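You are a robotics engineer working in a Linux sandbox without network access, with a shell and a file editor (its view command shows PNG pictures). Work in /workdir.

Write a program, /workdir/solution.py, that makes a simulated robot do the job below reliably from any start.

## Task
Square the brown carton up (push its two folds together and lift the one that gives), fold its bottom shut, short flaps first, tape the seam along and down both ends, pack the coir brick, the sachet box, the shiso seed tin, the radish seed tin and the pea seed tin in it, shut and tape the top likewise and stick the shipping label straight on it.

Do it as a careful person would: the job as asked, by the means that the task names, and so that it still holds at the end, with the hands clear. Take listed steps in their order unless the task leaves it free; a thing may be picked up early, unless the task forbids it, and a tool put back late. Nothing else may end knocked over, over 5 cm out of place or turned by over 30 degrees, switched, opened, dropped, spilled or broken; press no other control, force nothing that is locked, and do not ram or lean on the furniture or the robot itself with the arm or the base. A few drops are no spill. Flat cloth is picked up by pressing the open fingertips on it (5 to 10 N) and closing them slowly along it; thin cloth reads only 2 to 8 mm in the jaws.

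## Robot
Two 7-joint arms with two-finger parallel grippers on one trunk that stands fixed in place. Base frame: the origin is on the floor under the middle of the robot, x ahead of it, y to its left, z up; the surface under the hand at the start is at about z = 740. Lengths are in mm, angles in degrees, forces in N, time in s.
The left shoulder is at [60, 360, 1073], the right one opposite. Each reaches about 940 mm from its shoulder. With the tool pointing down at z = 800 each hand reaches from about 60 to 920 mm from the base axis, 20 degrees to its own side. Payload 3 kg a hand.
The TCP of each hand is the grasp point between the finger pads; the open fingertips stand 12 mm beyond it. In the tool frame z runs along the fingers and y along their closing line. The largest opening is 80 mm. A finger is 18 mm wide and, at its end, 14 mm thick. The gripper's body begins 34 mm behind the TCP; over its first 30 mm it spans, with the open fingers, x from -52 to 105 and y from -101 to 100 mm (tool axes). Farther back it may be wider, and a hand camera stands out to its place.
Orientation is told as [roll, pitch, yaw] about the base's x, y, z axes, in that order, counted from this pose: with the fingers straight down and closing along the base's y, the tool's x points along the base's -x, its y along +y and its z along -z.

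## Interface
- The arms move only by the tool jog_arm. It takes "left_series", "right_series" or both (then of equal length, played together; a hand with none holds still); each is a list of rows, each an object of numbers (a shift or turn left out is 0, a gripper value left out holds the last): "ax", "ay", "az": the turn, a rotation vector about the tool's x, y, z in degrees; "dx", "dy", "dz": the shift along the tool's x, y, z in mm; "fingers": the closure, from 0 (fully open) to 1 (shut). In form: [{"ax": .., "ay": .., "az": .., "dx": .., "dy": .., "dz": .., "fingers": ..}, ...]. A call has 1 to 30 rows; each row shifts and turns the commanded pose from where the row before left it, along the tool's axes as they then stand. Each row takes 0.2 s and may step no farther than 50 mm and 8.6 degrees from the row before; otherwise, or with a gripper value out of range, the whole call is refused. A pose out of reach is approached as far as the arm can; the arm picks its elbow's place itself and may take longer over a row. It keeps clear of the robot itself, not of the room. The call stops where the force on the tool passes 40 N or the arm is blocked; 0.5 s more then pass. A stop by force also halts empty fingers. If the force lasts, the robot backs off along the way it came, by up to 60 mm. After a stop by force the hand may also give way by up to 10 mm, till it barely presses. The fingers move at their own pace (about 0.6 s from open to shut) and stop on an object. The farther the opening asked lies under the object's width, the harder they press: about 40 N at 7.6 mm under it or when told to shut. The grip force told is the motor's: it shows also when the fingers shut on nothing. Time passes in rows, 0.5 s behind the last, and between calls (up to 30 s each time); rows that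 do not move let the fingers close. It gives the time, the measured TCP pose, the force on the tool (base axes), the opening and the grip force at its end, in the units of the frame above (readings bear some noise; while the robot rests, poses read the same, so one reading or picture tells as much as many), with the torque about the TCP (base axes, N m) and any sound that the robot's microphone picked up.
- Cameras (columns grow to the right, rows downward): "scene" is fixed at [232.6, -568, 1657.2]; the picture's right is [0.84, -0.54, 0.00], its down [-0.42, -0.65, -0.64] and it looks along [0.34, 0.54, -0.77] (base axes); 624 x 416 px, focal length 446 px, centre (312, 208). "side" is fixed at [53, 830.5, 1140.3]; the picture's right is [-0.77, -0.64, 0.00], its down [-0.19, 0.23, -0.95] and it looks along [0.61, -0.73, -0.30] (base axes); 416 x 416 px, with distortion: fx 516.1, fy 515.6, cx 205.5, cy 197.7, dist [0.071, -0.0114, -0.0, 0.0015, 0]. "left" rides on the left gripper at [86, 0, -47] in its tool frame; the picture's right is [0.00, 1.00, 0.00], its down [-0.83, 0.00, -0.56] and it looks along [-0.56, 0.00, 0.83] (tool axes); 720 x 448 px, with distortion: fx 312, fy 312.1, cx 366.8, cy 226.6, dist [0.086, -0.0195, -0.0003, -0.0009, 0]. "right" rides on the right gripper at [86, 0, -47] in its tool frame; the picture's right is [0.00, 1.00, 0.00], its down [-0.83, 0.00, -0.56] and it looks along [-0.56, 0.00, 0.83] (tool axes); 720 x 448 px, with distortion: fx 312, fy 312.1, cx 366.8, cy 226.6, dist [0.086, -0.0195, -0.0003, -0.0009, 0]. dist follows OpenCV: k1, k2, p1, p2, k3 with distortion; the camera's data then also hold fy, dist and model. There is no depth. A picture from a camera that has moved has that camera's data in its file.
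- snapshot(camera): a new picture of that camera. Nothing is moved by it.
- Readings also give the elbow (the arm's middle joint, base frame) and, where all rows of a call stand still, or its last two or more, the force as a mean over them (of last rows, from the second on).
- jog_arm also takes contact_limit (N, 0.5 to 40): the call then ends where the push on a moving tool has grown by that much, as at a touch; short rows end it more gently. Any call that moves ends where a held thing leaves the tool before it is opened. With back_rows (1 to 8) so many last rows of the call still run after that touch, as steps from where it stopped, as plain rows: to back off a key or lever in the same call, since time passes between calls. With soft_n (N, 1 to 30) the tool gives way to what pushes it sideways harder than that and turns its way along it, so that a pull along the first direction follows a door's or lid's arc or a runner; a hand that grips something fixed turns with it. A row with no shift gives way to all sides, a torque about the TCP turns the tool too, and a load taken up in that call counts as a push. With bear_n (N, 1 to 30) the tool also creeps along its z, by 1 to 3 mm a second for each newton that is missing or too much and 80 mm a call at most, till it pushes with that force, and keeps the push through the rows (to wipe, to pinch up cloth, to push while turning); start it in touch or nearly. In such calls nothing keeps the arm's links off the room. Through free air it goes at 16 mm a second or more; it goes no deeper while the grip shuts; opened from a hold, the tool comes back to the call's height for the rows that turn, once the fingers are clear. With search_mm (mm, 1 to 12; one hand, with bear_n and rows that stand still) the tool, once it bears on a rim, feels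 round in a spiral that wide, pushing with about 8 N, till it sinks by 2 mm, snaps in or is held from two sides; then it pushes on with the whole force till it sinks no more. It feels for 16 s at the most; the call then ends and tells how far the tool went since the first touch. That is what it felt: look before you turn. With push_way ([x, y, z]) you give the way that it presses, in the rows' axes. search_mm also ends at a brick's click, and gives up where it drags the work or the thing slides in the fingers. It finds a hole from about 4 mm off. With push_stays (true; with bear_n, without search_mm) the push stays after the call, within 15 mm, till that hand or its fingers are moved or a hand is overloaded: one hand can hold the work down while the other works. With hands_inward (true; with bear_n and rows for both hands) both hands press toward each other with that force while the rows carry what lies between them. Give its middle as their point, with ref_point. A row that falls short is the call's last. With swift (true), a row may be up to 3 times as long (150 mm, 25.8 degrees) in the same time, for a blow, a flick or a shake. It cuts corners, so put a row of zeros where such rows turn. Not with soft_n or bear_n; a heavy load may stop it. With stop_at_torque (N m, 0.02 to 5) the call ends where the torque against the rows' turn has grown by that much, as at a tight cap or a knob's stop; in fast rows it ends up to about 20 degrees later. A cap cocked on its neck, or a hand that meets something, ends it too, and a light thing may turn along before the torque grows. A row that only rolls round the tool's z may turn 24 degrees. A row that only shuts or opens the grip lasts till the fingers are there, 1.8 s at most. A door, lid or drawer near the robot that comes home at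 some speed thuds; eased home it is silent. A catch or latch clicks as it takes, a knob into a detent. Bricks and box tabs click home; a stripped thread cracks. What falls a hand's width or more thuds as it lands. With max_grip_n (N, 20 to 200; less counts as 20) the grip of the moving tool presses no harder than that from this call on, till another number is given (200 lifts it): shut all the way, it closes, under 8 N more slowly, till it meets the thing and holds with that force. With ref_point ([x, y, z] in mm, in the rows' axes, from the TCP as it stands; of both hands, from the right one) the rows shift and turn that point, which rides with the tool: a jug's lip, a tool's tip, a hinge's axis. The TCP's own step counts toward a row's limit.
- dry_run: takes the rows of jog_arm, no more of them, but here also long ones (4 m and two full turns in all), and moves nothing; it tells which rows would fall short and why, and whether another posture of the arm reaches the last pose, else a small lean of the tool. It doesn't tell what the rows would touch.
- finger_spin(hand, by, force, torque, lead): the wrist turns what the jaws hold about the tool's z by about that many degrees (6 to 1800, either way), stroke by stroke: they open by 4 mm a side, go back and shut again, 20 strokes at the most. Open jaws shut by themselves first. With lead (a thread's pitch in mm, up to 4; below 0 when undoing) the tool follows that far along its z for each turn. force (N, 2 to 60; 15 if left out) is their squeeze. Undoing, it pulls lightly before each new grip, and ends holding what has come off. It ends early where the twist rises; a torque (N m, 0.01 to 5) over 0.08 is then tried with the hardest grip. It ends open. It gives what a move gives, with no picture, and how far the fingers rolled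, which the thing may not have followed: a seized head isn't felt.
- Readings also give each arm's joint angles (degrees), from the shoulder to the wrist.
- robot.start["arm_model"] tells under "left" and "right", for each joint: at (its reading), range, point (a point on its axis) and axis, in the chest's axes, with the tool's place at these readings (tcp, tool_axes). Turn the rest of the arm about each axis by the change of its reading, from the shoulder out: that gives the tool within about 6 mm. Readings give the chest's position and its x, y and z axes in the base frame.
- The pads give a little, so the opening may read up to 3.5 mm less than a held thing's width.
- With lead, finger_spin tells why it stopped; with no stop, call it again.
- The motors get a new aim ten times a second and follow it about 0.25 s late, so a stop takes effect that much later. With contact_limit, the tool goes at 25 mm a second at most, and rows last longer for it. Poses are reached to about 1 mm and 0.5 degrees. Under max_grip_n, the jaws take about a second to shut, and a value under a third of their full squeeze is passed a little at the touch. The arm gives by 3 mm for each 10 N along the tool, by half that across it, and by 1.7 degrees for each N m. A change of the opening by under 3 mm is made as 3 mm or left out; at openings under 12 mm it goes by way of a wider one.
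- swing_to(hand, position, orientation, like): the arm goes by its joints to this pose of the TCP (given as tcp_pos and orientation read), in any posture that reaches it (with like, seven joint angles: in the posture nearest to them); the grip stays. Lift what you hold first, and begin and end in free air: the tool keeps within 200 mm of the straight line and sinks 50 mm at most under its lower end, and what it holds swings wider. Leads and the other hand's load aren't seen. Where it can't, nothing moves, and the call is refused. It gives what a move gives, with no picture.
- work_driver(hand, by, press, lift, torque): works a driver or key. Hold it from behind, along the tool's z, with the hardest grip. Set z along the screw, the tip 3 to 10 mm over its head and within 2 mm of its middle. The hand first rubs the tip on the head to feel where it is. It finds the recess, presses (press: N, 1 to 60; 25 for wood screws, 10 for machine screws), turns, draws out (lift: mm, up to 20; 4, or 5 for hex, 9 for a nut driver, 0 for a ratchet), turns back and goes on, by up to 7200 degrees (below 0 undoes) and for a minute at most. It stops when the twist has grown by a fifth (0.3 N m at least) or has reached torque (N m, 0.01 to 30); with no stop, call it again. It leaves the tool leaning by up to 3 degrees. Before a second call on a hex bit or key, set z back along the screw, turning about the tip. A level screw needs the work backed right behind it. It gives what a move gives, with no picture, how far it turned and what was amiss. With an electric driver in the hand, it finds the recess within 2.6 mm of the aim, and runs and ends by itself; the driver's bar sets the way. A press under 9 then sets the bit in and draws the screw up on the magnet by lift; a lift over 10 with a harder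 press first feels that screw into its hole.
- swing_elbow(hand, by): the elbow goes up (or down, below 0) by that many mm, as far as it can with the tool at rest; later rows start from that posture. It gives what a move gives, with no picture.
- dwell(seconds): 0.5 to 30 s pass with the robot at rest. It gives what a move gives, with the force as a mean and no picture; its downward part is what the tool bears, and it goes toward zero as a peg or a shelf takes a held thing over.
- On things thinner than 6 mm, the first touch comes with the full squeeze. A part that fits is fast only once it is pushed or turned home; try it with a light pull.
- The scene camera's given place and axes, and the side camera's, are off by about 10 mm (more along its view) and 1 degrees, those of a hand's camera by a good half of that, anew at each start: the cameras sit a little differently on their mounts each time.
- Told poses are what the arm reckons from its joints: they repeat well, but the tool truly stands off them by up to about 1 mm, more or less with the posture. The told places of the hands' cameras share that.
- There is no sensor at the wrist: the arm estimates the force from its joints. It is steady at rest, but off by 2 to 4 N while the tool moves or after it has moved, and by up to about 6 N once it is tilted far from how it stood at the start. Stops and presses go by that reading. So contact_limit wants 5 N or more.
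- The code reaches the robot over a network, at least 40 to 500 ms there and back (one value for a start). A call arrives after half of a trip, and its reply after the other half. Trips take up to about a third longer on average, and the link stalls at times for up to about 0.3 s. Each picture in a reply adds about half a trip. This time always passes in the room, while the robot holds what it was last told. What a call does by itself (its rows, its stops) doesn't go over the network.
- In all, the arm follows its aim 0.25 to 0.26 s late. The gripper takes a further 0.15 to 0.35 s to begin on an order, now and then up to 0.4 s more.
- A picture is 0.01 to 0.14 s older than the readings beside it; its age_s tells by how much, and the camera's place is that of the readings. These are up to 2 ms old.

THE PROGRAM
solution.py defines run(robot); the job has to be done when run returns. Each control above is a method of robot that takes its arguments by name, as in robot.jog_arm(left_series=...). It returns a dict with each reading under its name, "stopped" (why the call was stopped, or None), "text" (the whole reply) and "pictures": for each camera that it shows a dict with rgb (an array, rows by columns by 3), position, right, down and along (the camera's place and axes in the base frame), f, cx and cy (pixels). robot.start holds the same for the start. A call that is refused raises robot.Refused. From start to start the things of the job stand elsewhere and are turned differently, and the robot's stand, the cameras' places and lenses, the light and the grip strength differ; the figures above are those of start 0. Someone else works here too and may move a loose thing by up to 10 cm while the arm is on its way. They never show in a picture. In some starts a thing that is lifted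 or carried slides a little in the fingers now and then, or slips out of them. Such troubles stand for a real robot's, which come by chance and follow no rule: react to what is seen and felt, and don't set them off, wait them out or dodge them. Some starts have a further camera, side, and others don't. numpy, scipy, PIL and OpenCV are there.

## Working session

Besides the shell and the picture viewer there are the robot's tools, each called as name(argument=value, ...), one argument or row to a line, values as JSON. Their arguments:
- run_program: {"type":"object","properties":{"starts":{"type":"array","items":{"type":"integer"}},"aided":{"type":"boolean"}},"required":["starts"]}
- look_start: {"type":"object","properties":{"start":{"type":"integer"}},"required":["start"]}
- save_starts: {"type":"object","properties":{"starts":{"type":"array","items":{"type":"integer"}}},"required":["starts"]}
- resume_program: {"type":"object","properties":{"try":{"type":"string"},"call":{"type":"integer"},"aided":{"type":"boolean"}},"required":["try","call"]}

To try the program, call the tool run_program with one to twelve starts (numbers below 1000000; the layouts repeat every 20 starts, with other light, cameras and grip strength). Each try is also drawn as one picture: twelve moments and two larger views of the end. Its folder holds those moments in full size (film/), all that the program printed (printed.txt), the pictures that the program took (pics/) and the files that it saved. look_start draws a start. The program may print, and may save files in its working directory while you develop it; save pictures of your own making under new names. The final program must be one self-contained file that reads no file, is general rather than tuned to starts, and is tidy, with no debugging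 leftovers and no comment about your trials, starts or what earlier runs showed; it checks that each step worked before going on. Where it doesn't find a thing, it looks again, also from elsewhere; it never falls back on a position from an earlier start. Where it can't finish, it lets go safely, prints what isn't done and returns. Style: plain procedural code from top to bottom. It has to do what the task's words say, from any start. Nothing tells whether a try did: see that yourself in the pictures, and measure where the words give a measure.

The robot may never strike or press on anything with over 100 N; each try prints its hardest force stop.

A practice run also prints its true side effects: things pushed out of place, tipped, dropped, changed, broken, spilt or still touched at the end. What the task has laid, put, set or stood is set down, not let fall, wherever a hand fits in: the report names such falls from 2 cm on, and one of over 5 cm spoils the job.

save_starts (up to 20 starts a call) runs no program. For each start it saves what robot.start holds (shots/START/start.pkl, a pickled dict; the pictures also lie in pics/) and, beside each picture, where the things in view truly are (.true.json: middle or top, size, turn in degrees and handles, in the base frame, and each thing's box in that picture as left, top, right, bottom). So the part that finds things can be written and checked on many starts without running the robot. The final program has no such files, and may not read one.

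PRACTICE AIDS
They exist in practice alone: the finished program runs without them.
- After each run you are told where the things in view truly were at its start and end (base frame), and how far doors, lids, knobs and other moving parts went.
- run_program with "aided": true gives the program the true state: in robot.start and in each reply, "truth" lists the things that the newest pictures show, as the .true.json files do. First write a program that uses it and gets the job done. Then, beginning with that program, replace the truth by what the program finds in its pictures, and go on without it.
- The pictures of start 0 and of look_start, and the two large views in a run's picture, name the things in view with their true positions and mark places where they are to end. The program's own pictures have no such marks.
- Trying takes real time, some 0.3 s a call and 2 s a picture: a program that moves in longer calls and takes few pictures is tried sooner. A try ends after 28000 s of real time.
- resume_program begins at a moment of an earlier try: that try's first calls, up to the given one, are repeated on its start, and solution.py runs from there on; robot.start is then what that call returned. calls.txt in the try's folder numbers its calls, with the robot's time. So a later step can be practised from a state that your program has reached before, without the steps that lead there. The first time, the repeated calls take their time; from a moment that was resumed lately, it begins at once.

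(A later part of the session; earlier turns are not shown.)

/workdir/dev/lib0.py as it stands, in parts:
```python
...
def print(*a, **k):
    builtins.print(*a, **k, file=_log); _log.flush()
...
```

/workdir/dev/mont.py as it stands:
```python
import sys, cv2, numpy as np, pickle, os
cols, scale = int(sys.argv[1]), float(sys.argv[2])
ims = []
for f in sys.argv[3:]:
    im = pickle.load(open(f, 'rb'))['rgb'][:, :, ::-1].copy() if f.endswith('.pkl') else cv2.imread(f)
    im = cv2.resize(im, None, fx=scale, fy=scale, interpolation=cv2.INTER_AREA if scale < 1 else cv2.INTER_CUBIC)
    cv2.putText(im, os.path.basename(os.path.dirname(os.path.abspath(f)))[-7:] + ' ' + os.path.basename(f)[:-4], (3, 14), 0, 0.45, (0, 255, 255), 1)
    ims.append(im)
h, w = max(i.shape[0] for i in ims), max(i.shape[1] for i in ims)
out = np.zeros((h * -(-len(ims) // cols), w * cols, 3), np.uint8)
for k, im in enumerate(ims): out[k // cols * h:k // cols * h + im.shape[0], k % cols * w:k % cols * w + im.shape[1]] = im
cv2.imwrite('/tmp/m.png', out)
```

run_program(
  starts=[110,111,112,113,114,115,116,117,118,119],
  aided=true,
)

```text
start 110: the program ran to its end; ended at 62 s after 41 calls; force stops 0; side effects: none; picture: runs/097_start110/film.png
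truly, at the start (base frame, mm): brown carton middle [648.0, 204.0, 742.0], turned -78.0 degrees; coir brick middle [548.0, 431.0, 763.0], turned 103.0 degrees; brown carton inside top [604.0, 195.0, 818.0], turned -78.0 degrees; sachet box middle [686.0, 456.0, 761.0], turned 96.0 degrees; shiso seed tin middle [691.0, 553.0, 766.0], turned 92.0 degrees; radish seed tin middle [600.0, 536.0, 766.0], turned 102.0 degrees; pea seed tin middle [510.0, 520.0, 766.0], turned 112.0 degrees; shipping label middle [700.0, -362.0, 815.0], turned -85.0 degrees; brown carton back bottom flap middle [592.0, 39.0, 751.0], turned to 0.0 degrees (shut 90.0, open 0.0); brown carton right bottom flap middle [603.0, 6.0, 744.0], turned to -0.0 degrees (shut 90.0, open 0.0); picking board middle [609.0, 489.0, 743.0], turned 100.0 degrees; brown carton front bottom flap middle [561.0, 186.0, 742.0], turned to 0.0 degrees (shut 90.0, open 0.0); brown carton left bottom flap middle [557.0, 221.0, 748.0], turned to 0.0 degrees (shut 90.0, open 0.0); brown carton back wall middle [679.0, 58.0, 751.0], turned to 178.0 degrees (shut 90.0, open 0.0); red tape gun middle [620.0, -154.0, 769.0], turned 10.0 degrees; brown carton left wall middle [640.0, 239.0, 748.0], turned to 2.0 degrees (shut 90.0, open 0.0)
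truly, at the end (base frame, mm): brown carton middle [648.0, 204.0, 742.0], turned -78.0 degrees; coir brick middle [548.0, 431.0, 763.0], turned 103.0 degrees; brown carton inside top [604.0, 195.0, 818.0], turned -78.0 degrees; sachet box middle [686.0, 456.0, 761.0], turned 96.0 degrees; shiso seed tin middle [691.0, 553.0, 766.0], turned 92.0 degrees; radish seed tin middle [600.0, 536.0, 766.0], turned 102.0 degrees; pea seed tin middle [510.0, 520.0, 766.0], turned 112.0 degrees; shipping label middle [700.0, -362.0, 815.0], turned -85.0 degrees; label feeder middle [733.0, -360.0, 777.0], turned -85.0 degrees; red tape gun middle [620.0, -154.0, 769.0], turned 10.0 degrees; brown carton left wall middle [640.0, 239.0, 748.0], turned to 2.0 degrees (shut 90.0, open 0.0); brown carton left top flap middle [723.0, 257.0, 748.0], turned to 0.0 degrees (shut 90.0, open 0.0); picking board middle [609.0, 489.0, 743.0], turned 100.0 degrees; rubber band packet middle [955.0, -515.0, 757.0], turned -86.0 degrees; brown carton left bottom flap middle [557.0, 221.0, 748.0], turned to 0.0 degrees (shut 90.0, open 0.0); brown carton front top flap middle [734.0, 223.0, 742.0], turned to 0.0 degrees (shut 90.0, open 0.0)
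truly, parts that move: brown carton back bottom flap turns from 90 (shut) to 0 (open) degrees: 0 at the start, 0 to 0 on the way, 0 at the end; brown carton right bottom flap turns from 90 (shut) to 0 (open) degrees: -0 at the start, -0 to -0 on the way, -0 at the end; brown carton front bottom flap turns from 90 (shut) to 0 (open) degrees: 0 at the start, 0 to 0 on the way, 0 at the end; brown carton left bottom flap turns from 90 (shut) to 0 (open) degrees: 0 at the start, 0 to 0 on the way, 0 at the end; brown carton back wall turns from 90 (shut) to 0 (open) degrees: 178 at the start, 178 to 178 on the way, 178 at the end; brown carton left wall turns from 90 (shut) to 0 (open) degrees: 2 at the start, 2 to 2 on the way, 2 at the end; brown carton left top flap turns from 90 (shut) to 0 (open) degrees: 0 at the start, 0 to 0 on the way, 0 at the end; brown carton front top flap turns from 90 (shut) to 0 (open) degrees: 0 at the start, 0 to 0 on the way, 0 at the end

start 111: the program ran to its end; ended at 53 s after 48 calls; force stops 0; side effects: none; picture: runs/097_start111/film.png
truly, at the start (base frame, mm): brown carton middle [582.0, 53.0, 742.0], turned -95.0 degrees; coir brick middle [579.0, 254.0, 763.0], turned 98.0 degrees; brown carton inside top [538.0, 57.0, 818.0], turned -95.0 degrees; sachet box middle [719.0, 265.0, 761.0], turned 91.0 degrees; shiso seed tin middle [733.0, 361.0, 766.0], turned 87.0 degrees; radish seed tin middle [641.0, 353.0, 766.0], turned 97.0 degrees; pea seed tin middle [550.0, 346.0, 766.0], turned 107.0 degrees; shipping label middle [660.0, -506.0, 815.0], turned -94.0 degrees; brown carton back top flap middle [658.0, -104.0, 751.0], turned to 0.0 degrees (shut 90.0, open 0.0); brown carton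 back wall middle [570.0, -97.0, 751.0], turned to 178.0 degrees (shut 90.0, open 0.0); brown carton right top flap middle [651.0, -139.0, 744.0], turned to -0.0 degrees (shut 90.0, open 0.0); brown carton right wall middle [567.0, -132.0, 744.0], turned to 2.0 degrees (shut 90.0, open 0.0); brown carton back bottom flap middle [481.0, -89.0, 751.0], turned to 0.0 degrees (shut 90.0, open 0.0); brown carton right bottom flap middle [482.0, -124.0, 744.0], turned to -0.0 degrees (shut 90.0, open 0.0); red tape gun middle [607.0, -323.0, 769.0], turned 13.0 degrees; picking board middle [645.0, 306.0, 743.0], turned 95.0 degrees
truly, at the end (base frame, mm): brown carton middle [582.0, 53.0, 742.0], turned -95.0 degrees; coir brick middle [579.0, 254.0, 763.0], turned 98.0 degrees; brown carton inside top [538.0, 57.0, 818.0], turned -95.0 degrees; sachet box middle [719.0, 265.0, 761.0], turned 91.0 degrees; shiso seed tin middle [733.0, 361.0, 766.0], turned 87.0 degrees; radish seed tin middle [641.0, 353.0, 766.0], turned 97.0 degrees; pea seed tin middle [550.0, 346.0, 766.0], turned 107.0 degrees; shipping label middle [660.0, -506.0, 815.0], turned -94.0 degrees; label feeder middle [693.0, -508.0, 777.0], turned -94.0 degrees; red tape gun middle [607.0, -323.0, 769.0], turned 13.0 degrees; brown carton left wall middle [585.0, 88.0, 748.0], turned to 2.0 degrees (shut 90.0, open 0.0); brown carton left bottom flap middle [501.0, 95.0, 748.0], turned to 0.0 degrees (shut 90.0, open 0.0); picking board middle [645.0, 306.0, 743.0], turned 95.0 degrees; rubber band packet middle [905.0, -665.0, 757.0], turned -86.0 degrees; brown carton left top flap middle [670.0, 81.0, 748.0], turned to 0.0 degrees (shut 90.0, open 0.0); brown carton front bottom flap middle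 [494.0, 60.0, 742.0], turned to 0.0 degrees (shut 90.0, open 0.0)
truly, parts that move: brown carton back top flap turns from 90 (shut) to 0 (open) degrees: 0 at the start, 0 to 0 on the way, 0 at the end; brown carton back wall turns from 90 (shut) to 0 (open) degrees: 178 at the start, 178 to 178 on the way, 178 at the end; brown carton right top flap turns from 90 (shut) to 0 (open) degrees: -0 at the start, -0 to -0 on the way, -0 at the end; brown carton right wall turns from 90 (shut) to 0 (open) degrees: 2 at the start, 2 to 2 on the way, 2 at the end; brown carton back bottom flap turns from 90 (shut) to 0 (open) degrees: 0 at the start, 0 to 0 on the way, 0 at the end; brown carton right bottom flap turns from 90 (shut) to 0 (open) degrees: -0 at the start, -0 to -0 on the way, -0 at the end; brown carton left bottom flap turns from 90 (shut) to 0 (open) degrees: 0 at the start, 0 to 0 on the way, 0 at the end; brown carton front bottom flap turns from 90 (shut) to 0 (open) degrees: 0 at the start, 0 to 0 on the way, 0 at the end

start 112: the program ran to its end; ended at 64 s after 50 calls; force stops 0; side effects: none; picture: runs/097_start112/film.png
truly, at the start (base frame, mm): brown carton middle [537.0, -23.0, 742.0], turned -80.0 degrees; coir brick middle [643.0, 393.0, 763.0], turned -36.0 degrees; brown carton inside top [493.0, -31.0, 818.0], turned -80.0 degrees; sachet box middle [555.0, 283.0, 761.0], turned -43.0 degrees; shiso seed tin middle [615.0, 207.0, 766.0], turned -47.0 degrees; radish seed tin middle [672.0, 279.0, 766.0], turned -37.0 degrees; pea seed tin middle [730.0, 351.0, 766.0], turned -27.0 degrees; shipping label middle [622.0, -550.0, 815.0], turned -90.0 degrees; brown carton back bottom flap middle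 [475.0, -186.0, 751.0], turned to 0.0 degrees (shut 90.0, open 0.0); brown carton back wall middle [563.0, -171.0, 751.0], turned to 178.0 degrees (shut 90.0, open 0.0); brown carton right bottom flap middle [485.0, -220.0, 744.0], turned to -0.0 degrees (shut 90.0, open 0.0); brown carton right wall middle [569.0, -206.0, 744.0], turned to 2.0 degrees (shut 90.0, open 0.0); brown carton back top flap middle [650.0, -156.0, 751.0], turned to 0.0 degrees (shut 90.0, open 0.0); brown carton front bottom flap middle [449.0, -39.0, 742.0], turned to 0.0 degrees (shut 90.0, open 0.0); red tape gun middle [591.0, -386.0, 769.0], turned 9.0 degrees; brown carton left bottom flap middle [447.0, -3.0, 748.0], turned to 0.0 degrees (shut 90.0, open 0.0)
truly, at the end (base frame, mm): brown carton middle [537.0, -23.0, 742.0], turned -80.0 degrees; coir brick middle [643.0, 393.0, 763.0], turned -36.0 degrees; brown carton inside top [493.0, -31.0, 818.0], turned -80.0 degrees; sachet box middle [555.0, 283.0, 761.0], turned -43.0 degrees; shiso seed tin middle [615.0, 207.0, 766.0], turned -47.0 degrees; radish seed tin middle [672.0, 279.0, 766.0], turned -37.0 degrees; pea seed tin middle [730.0, 351.0, 766.0], turned -27.0 degrees; shipping label middle [622.0, -550.0, 815.0], turned -90.0 degrees; label feeder middle [655.0, -550.0, 777.0], turned -90.0 degrees; red tape gun middle [591.0, -386.0, 769.0], turned 9.0 degrees; brown carton left wall middle [531.0, 11.0, 748.0], turned to 2.0 degrees (shut 90.0, open 0.0); brown carton left top flap middle [614.0, 26.0, 748.0], turned to 0.0 degrees (shut 90.0, open 0.0); brown carton left bottom flap middle [447.0, -3.0, 748.0], turned to 0.0 degrees (shut 90.0, open 0.0); brown carton front top flap middle [624.0, -8.0, 742.0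], turned to 0.0 degrees (shut 90.0, open 0.0); brown carton front bottom flap middle [449.0, -39.0, 742.0], turned to 0.0 degrees (shut 90.0, open 0.0); rubber band packet middle [905.0, -715.0, 757.0], turned -86.0 degrees
truly, parts that move: brown carton back bottom flap turns from 90 (shut) to 0 (open) degrees: 0 at the start, 0 to 0 on the way, 0 at the end; brown carton back wall turns from 90 (shut) to 0 (open) degrees: 178 at the start, 178 to 178 on the way, 178 at the end; brown carton right bottom flap turns from 90 (shut) to 0 (open) degrees: -0 at the start, -0 to -0 on the way, -0 at the end; brown carton right wall turns from 90 (shut) to 0 (open) degrees: 2 at the start, 2 to 2 on the way, 2 at the end; brown carton back top flap turns from 90 (shut) to 0 (open) degrees: 0 at the start, 0 to 0 on the way, 0 at the end; brown carton front bottom flap turns from 90 (shut) to 0 (open) degrees: 0 at the start, 0 to 0 on the way, 0 at the end; brown carton left bottom flap turns from 90 (shut) to 0 (open) degrees: 0 at the start, 0 to 0 on the way, 0 at the end; brown carton left wall turns from 90 (shut) to 0 (open) degrees: 2 at the start, 2 to 2 on the way, 2 at the end

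start 113: the program ran to its end; ended at 54 s after 51 calls; force stops 0; side effects: none; picture: runs/097_start113/film.png
truly, at the start (base frame, mm): brown carton middle [401.0, 47.0, 742.0], turned -98.0 degrees; coir brick middle [395.0, 397.0, 763.0], turned 34.0 degrees; brown carton inside top [357.0, 53.0, 818.0], turned -98.0 degrees; sachet box middle [468.0, 277.0, 761.0], turned 27.0 degrees; shiso seed tin middle [560.0, 307.0, 766.0], turned 23.0 degrees; radish seed tin middle [512.0, 385.0, 766.0], turned 33.0 degrees; pea seed tin middle [464.0, 464.0, 766.0], turned 43.0 degrees; shipping label middle [487.0, -461.0, 815.0], turned -95.0 degrees; picking board middle [471.0, 361.0, 743.0], turned 31.0 degrees; brown carton left top flap middle [491.0, 70.0, 748.0], turned to 0.0 degrees (shut 90.0, open 0.0); brown carton front top flap middle [489.0, 34.0, 742.0], turned to 0.0 degrees (shut 90.0, open 0.0); brown carton back top flap middle [468.0, -114.0, 751.0], turned to 0.0 degrees (shut 90.0, open 0.0); brown carton left wall middle [407.0, 82.0, 748.0], turned to 2.0 degrees (shut 90.0, open 0.0); brown carton right top flap middle [459.0, -148.0, 744.0], turned to -0.0 degrees (shut 90.0, open 0.0); white t-shirt middle [776.0, 180.0, 782.0], its own corners (two of the hem, then the upper outer ends) [[653.0, 178.0, 744.0], [791.0, 200.0, 741.0], [684.0, 54.0, 742.0], [703.0, 242.0, 741.0]], the middle of its top edge [905.0, 150.0, 744.0], 13% lying open; brown carton back wall middle [380.0, -101.0, 751.0], turned to 178.0 degrees (shut 90.0, open 0.0)
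truly, at the end (base frame, mm): brown carton middle [401.0, 47.0, 742.0], turned -98.0 degrees; coir brick middle [395.0, 397.0, 763.0], turned 34.0 degrees; brown carton inside top [357.0, 53.0, 818.0], turned -98.0 degrees; sachet box middle [468.0, 277.0, 761.0], turned 27.0 degrees; shiso seed tin middle [560.0, 307.0, 766.0], turned 23.0 degrees; radish seed tin middle [512.0, 385.0, 766.0], turned 33.0 degrees; pea seed tin middle [464.0, 464.0, 766.0], turned 43.0 degrees; shipping label middle [487.0, -461.0, 815.0], turned -95.0 degrees; label feeder middle [520.0, -463.0, 777.0], turned -95.0 degrees; red tape gun middle [455.0, -300.0, 769.0], turned 10.0 degrees; brown carton left bottom flap middle [322.0, 94.0, 748.0], turned to 0.0 degrees (shut 90.0, open 0.0); brown carton left wall middle [407.0, 82.0, 748.0], turned to 2.0 degrees (shut 90.0, open 0.0); brown carton front bottom flap middle [314.0, 60.0, 742.0], turned to 0.0 degrees (shut 90.0, open 0.0); rubber band packet middle [755.0, -615.0, 757.0], turned -86.0 degrees; brown carton left top flap middle [491.0, 70.0, 748.0], turned to 0.0 degrees (shut 90.0, open 0.0); picking board middle [471.0, 361.0, 743.0], turned 31.0 degrees
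truly, parts that move: brown carton left top flap turns from 90 (shut) to 0 (open) degrees: 0 at the start, 0 to 0 on the way, 0 at the end; brown carton front top flap turns from 90 (shut) to 0 (open) degrees: 0 at the start, 0 to 0 on the way, 0 at the end; brown carton back top flap turns from 90 (shut) to 0 (open) degrees: 0 at the start, 0 to 0 on the way, 0 at the end; brown carton left wall turns from 90 (shut) to 0 (open) degrees: 2 at the start, 2 to 2 on the way, 2 at the end; brown carton right top flap turns from 90 (shut) to 0 (open) degrees: -0 at the start, -0 to -0 on the way, -0 at the end; brown carton back wall turns from 90 (shut) to 0 (open) degrees: 178 at the start, 178 to 178 on the way, 178 at the end; brown carton right wall turns from 90 (shut) to 0 (open) degrees: 2 at the start, 2 to 2 on the way, 2 at the end; brown carton right bottom flap turns from 90 (shut) to 0 (open) degrees: -0 at the start, -0 to -0 on the way, -0 at the end

start 114: the program ran to its end; ended at 64 s after 45 calls; force stops 0; side effects: none; picture: runs/097_start114/film.png
truly, at the start (base frame, mm): brown carton middle [580.0, 84.0, 742.0], turned -65.0 degrees; coir brick middle [551.0, 439.0, 763.0], turned 32.0 degrees; brown carton inside top [539.0, 65.0, 818.0], turned -65.0 degrees; sachet box middle [619.0, 317.0, 761.0], turned 25.0 degrees; shiso seed tin middle [712.0, 344.0, 766.0], turned 21.0 degrees; radish seed tin middle [667.0, 425.0, 766.0], turned 31.0 degrees; pea seed tin middle [622.0, 505.0, 766.0], turned 41.0 degrees; shipping label middle [672.0, -456.0, 815.0], turned -99.0 degrees; picking board middle [625.0, 401.0, 743.0], turned 29.0 degrees; brown carton back bottom flap middle [561.0, -90.0, 751.0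], turned to 0.0 degrees (shut 90.0, open 0.0); brown carton right bottom flap middle [580.0, -120.0, 744.0], turned to -0.0 degrees (shut 90.0, open 0.0); brown carton back wall middle [642.0, -53.0, 751.0], turned to 178.0 degrees (shut 90.0, open 0.0); red tape gun middle [598.0, -289.0, 769.0], turned 10.0 degrees; brown carton back top flap middle [723.0, -16.0, 751.0], turned to 0.0 degrees (shut 90.0, open 0.0); brown carton front bottom flap middle [499.0, 47.0, 742.0], turned to 0.0 degrees (shut 90.0, open 0.0); tapered collar middle [754.0, -138.0, 1438.0], turned -90.0 degrees
truly, at the end (base frame, mm): brown carton middle [580.0, 84.0, 742.0], turned -65.0 degrees; coir brick middle [551.0, 439.0, 763.0], turned 32.0 degrees; brown carton inside top [539.0, 65.0, 818.0], turned -65.0 degrees; sachet box middle [619.0, 317.0, 761.0], turned 25.0 degrees; shiso seed tin middle [712.0, 344.0, 766.0], turned 21.0 degrees; radish seed tin middle [667.0, 425.0, 766.0], turned 31.0 degrees; pea seed tin middle [622.0, 505.0, 766.0], turned 41.0 degrees; shipping label middle [672.0, -456.0, 815.0], turned -99.0 degrees; label feeder middle [704.0, -461.0, 777.0], turned -99.0 degrees; red tape gun middle [598.0, -289.0, 769.0], turned 10.0 degrees; brown carton left top flap middle [643.0, 151.0, 748.0], turned to 0.0 degrees (shut 90.0, open 0.0); rubber band packet middle [905.0, -615.0, 757.0], turned -86.0 degrees; brown carton left wall middle [565.0, 116.0, 748.0], turned to 2.0 degrees (shut 90.0, open 0.0); brown carton front top flap middle [661.0, 121.0, 742.0], turned to 0.0 degrees (shut 90.0, open 0.0); picking board middle [625.0, 401.0, 743.0], turned 29.0 degrees; carton leaflet middle [950.0, -243.0, 873.0], turned -86.0 degrees
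truly, parts that move: brown carton back bottom flap turns from 90 (shut) to 0 (open) degrees: 0 at the start, 0 to 0 on the way, 0 at the end; brown carton right bottom flap turns from 90 (shut) to 0 (open) degrees: -0 at the start, -0 to -0 on the way, -0 at the end; brown carton back wall turns from 90 (shut) to 0 (open) degrees: 178 at the start, 178 to 178 on the way, 178 at the end; brown carton back top flap turns from 90 (shut) to 0 (open) degrees: 0 at the start, 0 to 0 on the way, 0 at the end; brown carton front bottom flap turns from 90 (shut) to 0 (open) degrees: 0 at the start, 0 to 0 on the way, 0 at the end; brown carton left wall turns from 90 (shut) to 0 (open) degrees: 2 at the start, 2 to 2 on the way, 2 at the end; brown carton left bottom flap turns from 90 (shut) to 0 (open) degrees: 0 at the start, 0 to 0 on the way, 0 at the end; brown carton left top flap turns from 90 (shut) to 0 (open) degrees: 0 at the start, 0 to 0 on the way, 0 at the end

start 115: the program ran to its end; ended at 52 s after 42 calls; force stops 0; side effects: none; picture: runs/097_start115/film.png
truly, at the start (base frame, mm): brown carton middle [503.0, 77.0, 742.0], turned -94.0 degrees; coir brick middle [673.0, 337.0, 763.0], turned -168.0 degrees; brown carton inside top [459.0, 80.0, 818.0], turned -94.0 degrees; sachet box middle [650.0, 476.0, 761.0], turned -175.0 degrees; shiso seed tin middle [554.0, 482.0, 766.0], turned -179.0 degrees; radish seed tin middle [569.0, 392.0, 766.0], turned -169.0 degrees; pea seed tin middle [583.0, 301.0, 766.0], turned -159.0 degrees; shipping label middle [621.0, -471.0, 815.0], turned -79.0 degrees; brown carton back top flap middle [581.0, -79.0, 751.0], turned to 0.0 degrees (shut 90.0, open 0.0); brown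 carton back wall middle [493.0, -72.0, 751.0], turned to 178.0 degrees (shut 90.0, open 0.0); brown carton front top flap middle [592.0, 71.0, 742.0], turned to 0.0 degrees (shut 90.0, open 0.0); brown carton left top flap middle [591.0, 106.0, 748.0], turned to 0.0 degrees (shut 90.0, open 0.0); brown carton left wall middle [506.0, 112.0, 748.0], turned to 2.0 degrees (shut 90.0, open 0.0); brown carton right wall middle [490.0, -107.0, 744.0], turned to 2.0 degrees (shut 90.0, open 0.0); brown carton back bottom flap middle [404.0, -66.0, 751.0], turned to 0.0 degrees (shut 90.0, open 0.0); brown carton front bottom flap middle [415.0, 84.0, 742.0], turned to 0.0 degrees (shut 90.0, open 0.0)
truly, at the end (base frame, mm): brown carton middle [503.0, 77.0, 742.0], turned -94.0 degrees; coir brick middle [673.0, 337.0, 763.0], turned -168.0 degrees; brown carton inside top [459.0, 80.0, 818.0], turned -94.0 degrees; sachet box middle [650.0, 476.0, 761.0], turned -175.0 degrees; shiso seed tin middle [554.0, 482.0, 766.0], turned -179.0 degrees; radish seed tin middle [569.0, 392.0, 766.0], turned -169.0 degrees; pea seed tin middle [583.0, 301.0, 766.0], turned -159.0 degrees; shipping label middle [621.0, -471.0, 815.0], turned -79.0 degrees; label feeder middle [654.0, -465.0, 777.0], turned -79.0 degrees; red tape gun middle [550.0, -280.0, 769.0], turned 13.0 degrees; rubber band packet middle [855.0, -615.0, 757.0], turned -86.0 degrees; brown carton left wall middle [506.0, 112.0, 748.0], turned to 2.0 degrees (shut 90.0, open 0.0); brown carton left bottom flap middle [421.0, 118.0, 748.0], turned to 0.0 degrees (shut 90.0, open 0.0); carton leaflet middle [868.0, -231.0, 873.0], turned -93.0 degrees; brown carton left top flap middle [591.0, 106.0, 748.0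], turned to 0.0 degrees (shut 90.0, open 0.0); brown carton front bottom flap middle [415.0, 84.0, 742.0], turned to 0.0 degrees (shut 90.0, open 0.0)
truly, parts that move: brown carton back top flap turns from 90 (shut) to 0 (open) degrees: 0 at the start, 0 to 0 on the way, 0 at the end; brown carton back wall turns from 90 (shut) to 0 (open) degrees: 178 at the start, 178 to 178 on the way, 178 at the end; brown carton front top flap turns from 90 (shut) to 0 (open) degrees: 0 at the start, 0 to 0 on the way, 0 at the end; brown carton left top flap turns from 90 (shut) to 0 (open) degrees: 0 at the start, 0 to 0 on the way, 0 at the end; brown carton left wall turns from 90 (shut) to 0 (open) degrees: 2 at the start, 2 to 2 on the way, 2 at the end; brown carton right wall turns from 90 (shut) to 0 (open) degrees: 2 at the start, 2 to 2 on the way, 2 at the end; brown carton back bottom flap turns from 90 (shut) to 0 (open) degrees: 0 at the start, 0 to 0 on the way, 0 at the end; brown carton front bottom flap turns from 90 (shut) to 0 (open) degrees: 0 at the start, 0 to 0 on the way, 0 at the end

start 116: the program ran to its end; ended at 51 s after 40 calls; force stops 0; side effects: none; picture: runs/097_start116/film.png
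truly, at the start (base frame, mm): brown carton middle [560.0, 105.0, 742.0], turned -90.0 degrees; coir brick middle [514.0, 429.0, 763.0], turned 44.0 degrees; brown carton inside top [515.0, 105.0, 818.0], turned -90.0 degrees; sachet box middle [606.0, 323.0, 761.0], turned 37.0 degrees; shiso seed tin middle [691.0, 368.0, 766.0], turned 33.0 degrees; radish seed tin middle [631.0, 437.0, 766.0], turned 43.0 degrees; pea seed tin middle [571.0, 507.0, 766.0], turned 53.0 degrees; shipping label middle [622.0, -400.0, 815.0], turned -90.0 degrees; brown carton back wall middle [560.0, -45.0, 751.0], turned to 178.0 degrees (shut 90.0, open 0.0); brown carton back top flap middle [649.0, -45.0, 751.0], turned to 0.0 degrees (shut 90.0, open 0.0); brown carton right wall middle [560.0, -80.0, 744.0], turned to 2.0 degrees (shut 90.0, open 0.0); brown carton back bottom flap middle [471.0, -45.0, 751.0], turned to 0.0 degrees (shut 90.0, open 0.0); brown carton right bottom flap middle [475.0, -80.0, 744.0], turned to -0.0 degrees (shut 90.0, open 0.0); picking board middle [595.0, 406.0, 743.0], turned 41.0 degrees; brown carton left wall middle [560.0, 140.0, 748.0], turned to 2.0 degrees (shut 90.0, open 0.0); brown carton front top flap middle [649.0, 105.0, 742.0], turned to 0.0 degrees (shut 90.0, open 0.0)
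truly, at the end (base frame, mm): brown carton middle [560.0, 105.0, 742.0], turned -90.0 degrees; coir brick middle [514.0, 429.0, 763.0], turned 44.0 degrees; brown carton inside top [515.0, 105.0, 818.0], turned -90.0 degrees; sachet box middle [606.0, 323.0, 761.0], turned 37.0 degrees; shiso seed tin middle [691.0, 368.0, 766.0], turned 33.0 degrees; radish seed tin middle [631.0, 437.0, 766.0], turned 43.0 degrees; pea seed tin middle [571.0, 507.0, 766.0], turned 53.0 degrees; shipping label middle [622.0, -400.0, 815.0], turned -90.0 degrees; label feeder middle [655.0, -400.0, 777.0], turned -90.0 degrees; red tape gun middle [605.0, -250.0, 769.0], turned 10.0 degrees; brown carton left wall middle [560.0, 140.0, 748.0], turned to 2.0 degrees (shut 90.0, open 0.0); brown carton left bottom flap middle [475.0, 140.0, 748.0], turned to 0.0 degrees (shut 90.0, open 0.0); carton leaflet middle [885.0, -190.0, 873.0], turned -90.0 degrees; brown carton left top flap middle [645.0, 140.0, 748.0], turned to 0.0 degrees (shut 90.0, open 0.0); picking board middle [595.0, 406.0, 743.0], turned 41.0 degrees; brown carton front bottom flap middle [471.0, 105.0, 742.0], turned to 0.0 degrees (shut 90.0, open 0.0)
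truly, parts that move: brown carton back wall turns from 90 (shut) to 0 (open) degrees: 178 at the start, 178 to 178 on the way, 178 at the end; brown carton back top flap turns from 90 (shut) to 0 (open) degrees: 0 at the start, 0 to 0 on the way, 0 at the end; brown carton right wall turns from 90 (shut) to 0 (open) degrees: 2 at the start, 2 to 2 on the way, 2 at the end; brown carton back bottom flap turns from 90 (shut) to 0 (open) degrees: 0 at the start, 0 to 0 on the way, 0 at the end; brown carton right bottom flap turns from 90 (shut) to 0 (open) degrees: -0 at the start, -0 to -0 on the way, -0 at the end; brown carton left wall turns from 90 (shut) to 0 (open) degrees: 2 at the start, 2 to 2 on the way, 2 at the end; brown carton front top flap turns from 90 (shut) to 0 (open) degrees: 0 at the start, 0 to 0 on the way, 0 at the end; brown carton left bottom flap turns from 90 (shut) to 0 (open) degrees: 0 at the start, 0 to 0 on the way, 0 at the end

start 117: the program ran to its end; ended at 49 s after 44 calls; force stops 0; side effects: none; picture: runs/097_start117/film.png
truly, at the start (base frame, mm): brown carton middle [409.0, 48.0, 742.0], turned -70.0 degrees; coir brick middle [524.0, 294.0, 763.0], turned -166.0 degrees; brown carton inside top [367.0, 33.0, 818.0], turned -70.0 degrees; sachet box middle [499.0, 431.0, 761.0], turned -173.0 degrees; shiso seed tin middle [402.0, 436.0, 766.0], turned -177.0 degrees; radish seed tin middle [419.0, 345.0, 766.0], turned -167.0 degrees; pea seed tin middle [436.0, 255.0, 766.0], turned -157.0 degrees; shipping label middle [551.0, -453.0, 815.0], turned -94.0 degrees; brown carton back wall middle [461.0, -92.0, 751.0], turned to 178.0 degrees (shut 90.0, open 0.0); brown carton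 back top flap middle [544.0, -61.0, 751.0], turned to 0.0 degrees (shut 90.0, open 0.0); brown carton right wall middle [474.0, -125.0, 744.0], turned to 2.0 degrees (shut 90.0, open 0.0); brown carton back bottom flap middle [378.0, -123.0, 751.0], turned to 0.0 degrees (shut 90.0, open 0.0); brown carton front top flap middle [492.0, 79.0, 742.0], turned to 0.0 degrees (shut 90.0, open 0.0); brown carton left wall middle [396.0, 81.0, 748.0], turned to 2.0 degrees (shut 90.0, open 0.0); brown carton right bottom flap middle [394.0, -155.0, 744.0], turned to -0.0 degrees (shut 90.0, open 0.0); brown carton left top flap middle [476.0, 111.0, 748.0], turned to 0.0 degrees (shut 90.0, open 0.0)
truly, at the end (base frame, mm): brown carton middle [409.0, 48.0, 742.0], turned -70.0 degrees; coir brick middle [524.0, 294.0, 763.0], turned -166.0 degrees; brown carton inside top [367.0, 33.0, 818.0], turned -70.0 degrees; sachet box middle [499.0, 431.0, 761.0], turned -173.0 degrees; shiso seed tin middle [402.0, 436.0, 766.0], turned -177.0 degrees; radish seed tin middle [419.0, 345.0, 766.0], turned -167.0 degrees; pea seed tin middle [436.0, 255.0, 766.0], turned -157.0 degrees; shipping label middle [551.0, -453.0, 815.0], turned -94.0 degrees; label feeder middle [583.0, -456.0, 777.0], turned -94.0 degrees; red tape gun middle [490.0, -287.0, 769.0], turned 9.0 degrees; brown carton left top flap middle [476.0, 111.0, 748.0], turned to 0.0 degrees (shut 90.0, open 0.0); brown carton left wall middle [396.0, 81.0, 748.0], turned to 2.0 degrees (shut 90.0, open 0.0); brown carton front top flap middle [492.0, 79.0, 742.0], turned to 0.0 degrees (shut 90.0, open 0.0); rubber band packet middle [805.0, -615.0, 757.0], turned -86.0 degrees; picking board middle [466.0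, 354.0, 743.0], turned -169.0 degrees; brown carton left bottom flap middle [317.0, 52.0, 748.0], turned to 0.0 degrees (shut 90.0, open 0.0)
truly, parts that move: brown carton back wall turns from 90 (shut) to 0 (open) degrees: 178 at the start, 178 to 178 on the way, 178 at the end; brown carton back top flap turns from 90 (shut) to 0 (open) degrees: 0 at the start, 0 to 0 on the way, 0 at the end; brown carton right wall turns from 90 (shut) to 0 (open) degrees: 2 at the start, 2 to 2 on the way, 2 at the end; brown carton back bottom flap turns from 90 (shut) to 0 (open) degrees: 0 at the start, 0 to 0 on the way, 0 at the end; brown carton front top flap turns from 90 (shut) to 0 (open) degrees: 0 at the start, 0 to 0 on the way, 0 at the end; brown carton left wall turns from 90 (shut) to 0 (open) degrees: 2 at the start, 2 to 2 on the way, 2 at the end; brown carton right bottom flap turns from 90 (shut) to 0 (open) degrees: -0 at the start, -0 to -0 on the way, -0 at the end; brown carton left top flap turns from 90 (shut) to 0 (open) degrees: 0 at the start, 0 to 0 on the way, 0 at the end

start 118: the program ran to its end; ended at 62 s after 42 calls; force stops 0; side effects: none; picture: runs/097_start118/film.png
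truly, at the start (base frame, mm): brown carton middle [545.0, 11.0, 742.0], turned -68.0 degrees; coir brick middle [680.0, 253.0, 763.0], turned 164.0 degrees; brown carton inside top [503.0, -5.0, 818.0], turned -68.0 degrees; sachet box middle [726.0, 386.0, 761.0], turned 157.0 degrees; shiso seed tin middle [644.0, 437.0, 766.0], turned 153.0 degrees; radish seed tin middle [614.0, 350.0, 766.0], turned 163.0 degrees; pea seed tin middle [584.0, 263.0, 766.0], turned 173.0 degrees; shipping label middle [621.0, -508.0, 815.0], turned -85.0 degrees; brown carton front bottom flap middle [462.0, -21.0, 742.0], turned to 0.0 degrees (shut 90.0, open 0.0); brown carton left bottom flap middle [453.0, 13.0, 748.0], turned to 0.0 degrees (shut 90.0, open 0.0); brown carton back bottom flap middle [517.0, -161.0, 751.0], turned to 0.0 degrees (shut 90.0, open 0.0); brown carton left wall middle [532.0, 44.0, 748.0], turned to 2.0 degrees (shut 90.0, open 0.0); brown carton back wall middle [600.0, -128.0, 751.0], turned to 178.0 degrees (shut 90.0, open 0.0); brown carton right bottom flap middle [534.0, -192.0, 744.0], turned to -0.0 degrees (shut 90.0, open 0.0); brown carton left top flap middle [611.0, 75.0, 748.0], turned to 0.0 degrees (shut 90.0, open 0.0); brown carton front top flap middle [627.0, 44.0, 742.0], turned to 0.0 degrees (shut 90.0, open 0.0)
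truly, at the end (base frame, mm): brown carton middle [545.0, 11.0, 742.0], turned -68.0 degrees; coir brick middle [680.0, 253.0, 763.0], turned 164.0 degrees; brown carton inside top [503.0, -5.0, 818.0], turned -68.0 degrees; sachet box middle [726.0, 386.0, 761.0], turned 157.0 degrees; shiso seed tin middle [644.0, 437.0, 766.0], turned 153.0 degrees; radish seed tin middle [614.0, 350.0, 766.0], turned 163.0 degrees; pea seed tin middle [584.0, 263.0, 766.0], turned 173.0 degrees; shipping label middle [621.0, -508.0, 815.0], turned -85.0 degrees; label feeder middle [654.0, -505.0, 777.0], turned -85.0 degrees; red tape gun middle [601.0, -327.0, 769.0], turned 9.0 degrees; brown carton left top flap middle [611.0, 75.0, 748.0], turned to 0.0 degrees (shut 90.0, open 0.0); brown carton left wall middle [532.0, 44.0, 748.0], turned to 2.0 degrees (shut 90.0, open 0.0); brown carton front top flap middle [627.0, 44.0, 742.0], turned to 0.0 degrees (shut 90.0, open 0.0); brown carton left bottom flap middle [453.0, 13.0, 748.0], turned to 0.0 degrees (shut 90.0, open 0.0); picking board middle [659.0, 334.0, 743.0], turned 161.0 degrees; rubber band packet middle [905.0, -665.0, 757.0], turned -86.0 degrees
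truly, parts that move: brown carton front bottom flap turns from 90 (shut) to 0 (open) degrees: 0 at the start, 0 to 0 on the way, 0 at the end; brown carton left bottom flap turns from 90 (shut) to 0 (open) degrees: 0 at the start, 0 to 0 on the way, 0 at the end; brown carton back bottom flap turns from 90 (shut) to 0 (open) degrees: 0 at the start, 0 to 0 on the way, 0 at the end; brown carton left wall turns from 90 (shut) to 0 (open) degrees: 2 at the start, 2 to 2 on the way, 2 at the end; brown carton back wall turns from 90 (shut) to 0 (open) degrees: 178 at the start, 178 to 178 on the way, 178 at the end; brown carton right bottom flap turns from 90 (shut) to 0 (open) degrees: -0 at the start, -0 to -0 on the way, -0 at the end; brown carton left top flap turns from 90 (shut) to 0 (open) degrees: 0 at the start, 0 to 0 on the way, 0 at the end; brown carton front top flap turns from 90 (shut) to 0 (open) degrees: 0 at the start, 0 to 0 on the way, 0 at the end

start 119: the program ran to its end; ended at 57 s after 43 calls; force stops 0; side effects: none; picture: runs/097_start119/film.png
truly, at the start (base frame, mm): brown carton middle [481.0, 60.0, 742.0], turned -89.0 degrees; coir brick middle [494.0, 397.0, 763.0], turned 44.0 degrees; brown carton inside top [437.0, 60.0, 818.0], turned -89.0 degrees; sachet box middle [585.0, 291.0, 761.0], turned 37.0 degrees; shiso seed tin middle [671.0, 336.0, 766.0], turned 33.0 degrees; radish seed tin middle [611.0, 405.0, 766.0], turned 43.0 degrees; pea seed tin middle [550.0, 475.0, 766.0], turned 53.0 degrees; shipping label middle [572.0, -450.0, 815.0], turned -90.0 degrees; carton leaflet middle [844.0, -236.0, 873.0], turned -90.0 degrees; picking board middle [574.0, 374.0, 743.0], turned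 41.0 degrees; brown carton back top flap middle [571.0, -89.0, 751.0], turned to 0.0 degrees (shut 90.0, open 0.0); red tape gun middle [528.0, -284.0, 769.0], turned 14.0 degrees; brown carton back wall middle [483.0, -89.0, 751.0], turned to 178.0 degrees (shut 90.0, open 0.0); brown carton right wall middle [483.0, -125.0, 744.0], turned to 2.0 degrees (shut 90.0, open 0.0); brown carton front top flap middle [570.0, 61.0, 742.0], turned to 0.0 degrees (shut 90.0, open 0.0); brown carton left top flap middle [566.0, 96.0, 748.0], turned to 0.0 degrees (shut 90.0, open 0.0)
truly, at the end (base frame, mm): brown carton middle [481.0, 60.0, 742.0], turned -89.0 degrees; coir brick middle [494.0, 397.0, 763.0], turned 44.0 degrees; brown carton inside top [437.0, 60.0, 818.0], turned -89.0 degrees; sachet box middle [585.0, 291.0, 761.0], turned 37.0 degrees; shiso seed tin middle [671.0, 336.0, 766.0], turned 33.0 degrees; radish seed tin middle [611.0, 405.0, 766.0], turned 43.0 degrees; pea seed tin middle [550.0, 475.0, 766.0], turned 53.0 degrees; shipping label middle [572.0, -450.0, 815.0], turned -90.0 degrees; label feeder middle [605.0, -450.0, 777.0], turned -90.0 degrees; red tape gun middle [528.0, -284.0, 769.0], turned 14.0 degrees; brown carton left wall middle [481.0, 96.0, 748.0], turned to 2.0 degrees (shut 90.0, open 0.0); brown carton left bottom flap middle [396.0, 95.0, 748.0], turned to 0.0 degrees (shut 90.0, open 0.0); brown carton left top flap middle [566.0, 96.0, 748.0], turned to 0.0 degrees (shut 90.0, open 0.0); carton leaflet middle [844.0, -236.0, 873.0], turned -90.0 degrees; brown carton front bottom flap middle [392.0, 60.0, 742.0], turned to 0.0 degrees (shut 90.0, open 0.0); brown carton front top flap middle [570.0, 61.0, 742.0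], turned to 0.0 degrees (shut 90.0, open 0.0)
truly, parts that move: brown carton back top flap turns from 90 (shut) to 0 (open) degrees: 0 at the start, 0 to 0 on the way, 0 at the end; brown carton back wall turns from 90 (shut) to 0 (open) degrees: 178 at the start, 178 to 178 on the way, 178 at the end; brown carton right wall turns from 90 (shut) to 0 (open) degrees: 2 at the start, 2 to 2 on the way, 2 at the end; brown carton front top flap turns from 90 (shut) to 0 (open) degrees: 0 at the start, 0 to 0 on the way, 0 at the end; brown carton left top flap turns from 90 (shut) to 0 (open) degrees: 0 at the start, 0 to 0 on the way, 0 at the end; brown carton right bottom flap turns from 90 (shut) to 0 (open) degrees: -0 at the start, -0 to -0 on the way, -0 at the end; brown carton left wall turns from 90 (shut) to 0 (open) degrees: 2 at the start, 2 to 2 on the way, 2 at the end; brown carton left bottom flap turns from 90 (shut) to 0 (open) degrees: 0 at the start, 0 to 0 on the way, 0 at the end
```

```bash
cd /workdir; grep -l TROUBLE runs/09[67]_*/log.txt; python3 dev/mont.py 5 0.5 runs/09[67]_start1??/sv0r.pkl; cp /tmp/m.png /tmp/m1.png; python3 dev/mont.py 5 0.5 runs/09[67]_start1??/sv1l.pkl
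```

```text
(no output)
```

View /tmp/m1.png

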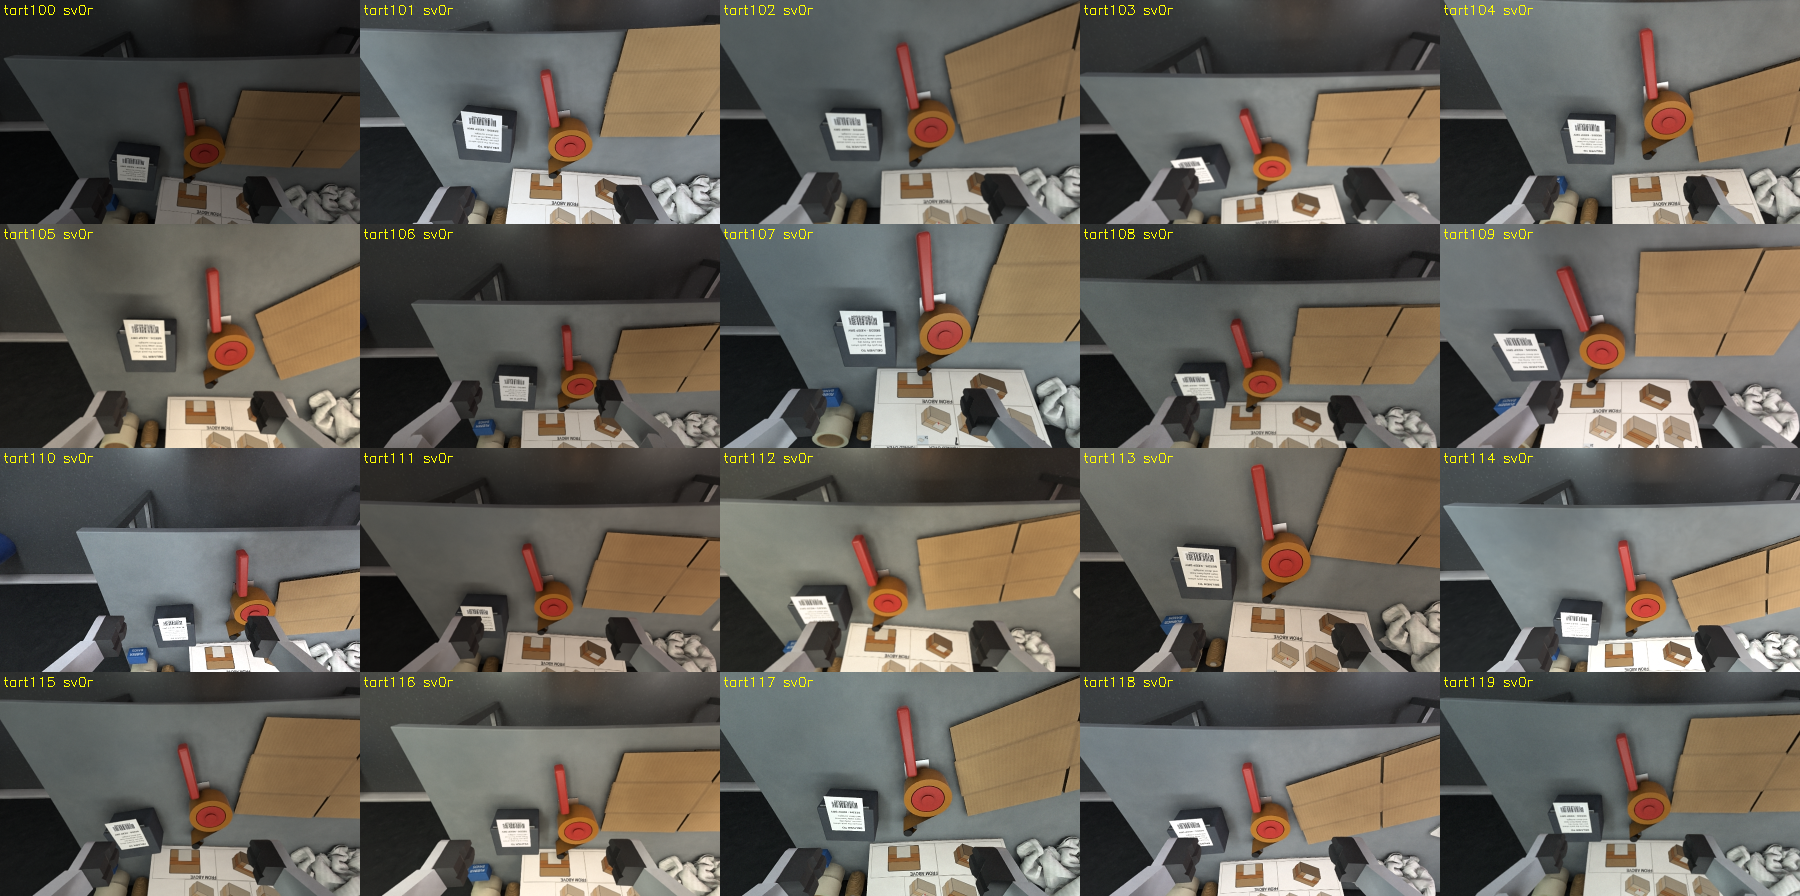

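View /tmp/m.png

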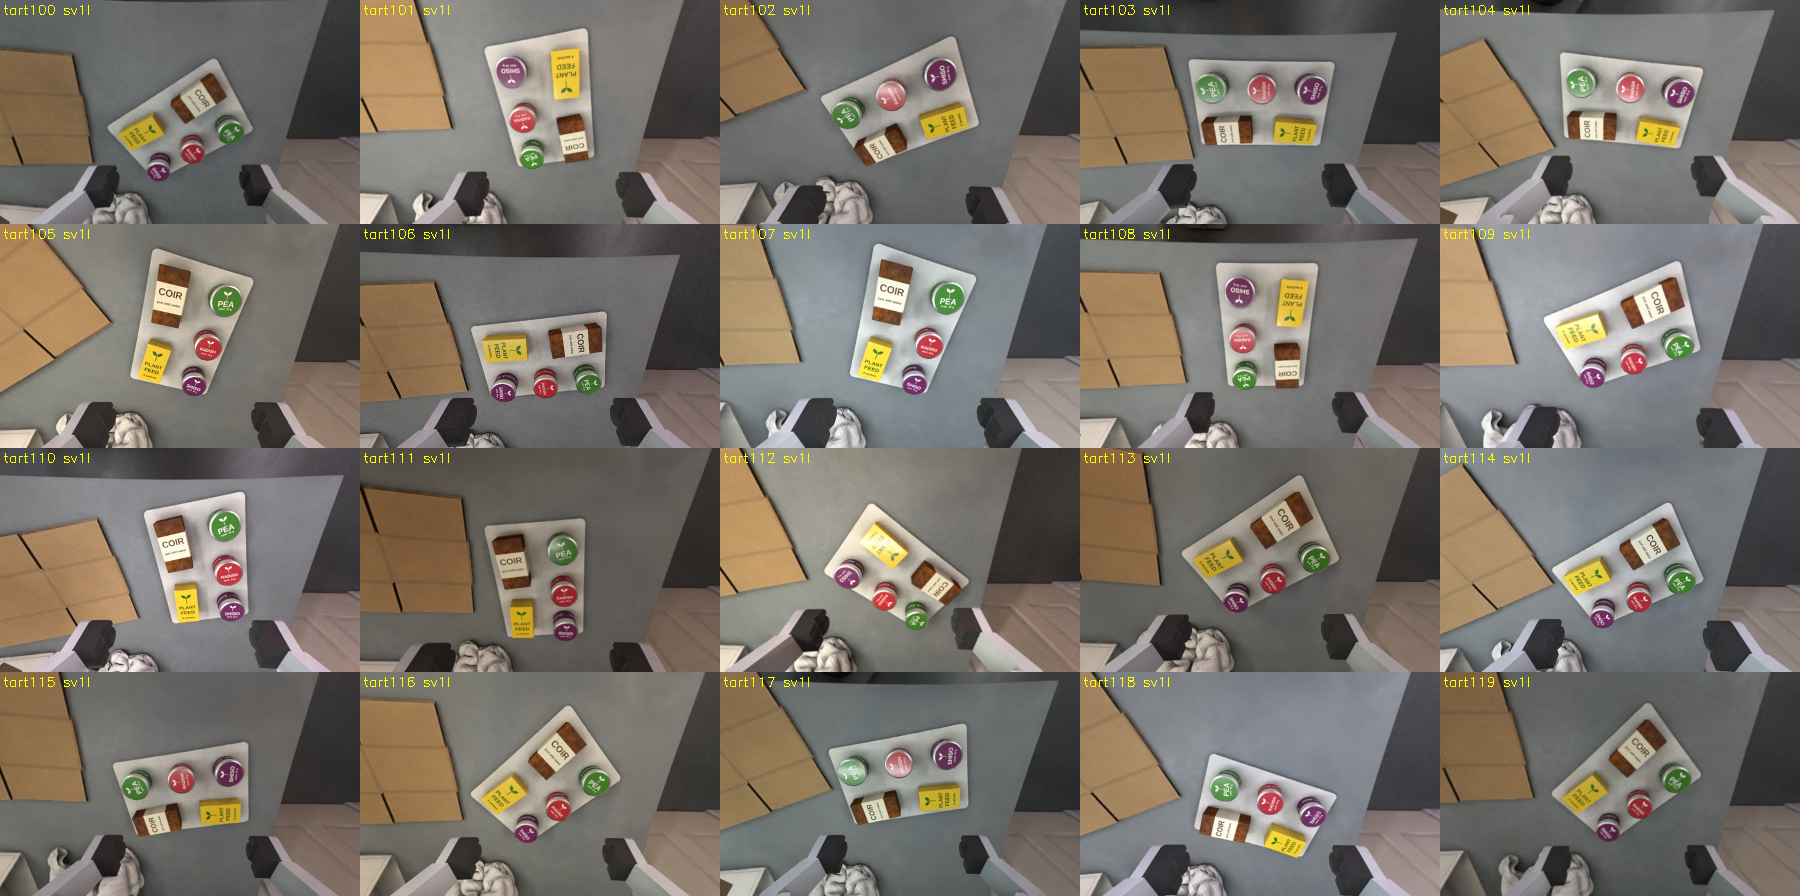

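```bash
cd /workdir/dev; python3 - <<'EOF'
import pickle, numpy as np
p=pickle.load(open('/workdir/runs/096_start100/sv1l.pkl','rb'))
print({k:(v if k not in('rgb','truth','all','state') else '..') for k,v in p.items()})
print(p['state'])
print(p['truth'][:3])
EOF
```

```text
{'position': array([ 459.9,  369.2, 1060.3]), 'right': array([-0.0022,  1.    ,  0.0043]), 'down': array([9.247e-01, 5.000e-04, 3.807e-01]), 'along': array([ 0.3807,  0.0048, -0.9247]), 'f': 312.0, 'cx': 366.8, 'cy': 226.6, 'fy': 312.1, 'dist': array([ 0.086 , -0.0195, -0.0003, -0.0009,  0.    ]), 'model': 'radial', 'age_s': 0.019, 'rgb': '..', 'truth': '..', 'all': '..', 'state': '..', 'reply': {'stopped': None, 'taken': ''}}
{'centre': array([520.,   0.,   0.]), 'heading': None, 'top': None, 'left': (array([534.66087771, 369.        , 996.51178582]), array([[-9.79154768e-01, -6.60831248e-20, -2.03115582e-01],
       [ 1.09328129e-19,  1.00000000e+00, -8.60414858e-20],
       [ 2.03115582e-01,  1.22428746e-19, -9.79154768e-01]])), 'right': (array([ 534.66087771, -372.        , 1018.51178582]), array([[-0.97915477,  0.        , -0.20311558],
       [ 0.        ,  1.        ,  0.        ],
       [ 0.20311558,  0.        , -0.97915477]])), 'label': array([ 639., -457.,  815.]), 'gun': (array([ 574., -287.,  769.]), array([[ 0.98768834, -0.15643447,  0.        ],
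       [ 0.15643447,  0.98768834,  0.        ],
       [ 0.        ,  0.        ,  1.        ]]))}
[{'name': 'brown carton', 'centre': [589.0, 55.0, 742.0], 'size': [220.0, 101.0, 4.0], 'yaw': -93.0, 'tilt': 0, 'foot_top_z': [740.0, 743.0]}, {'name': 'coir brick', 'centre': [550.0, 404.0, 763.0], 'size': [52.0, 100.0, 34.0], 'yaw': 35.0, 'tilt': 0, 'foot_top_z': [746.0, 780.0]}, {'name': 'brown carton inside', 'top': [545.0, 57.0, 818.0], 'size': [208.0, 138.0], 'yaw': -93.0}]
```

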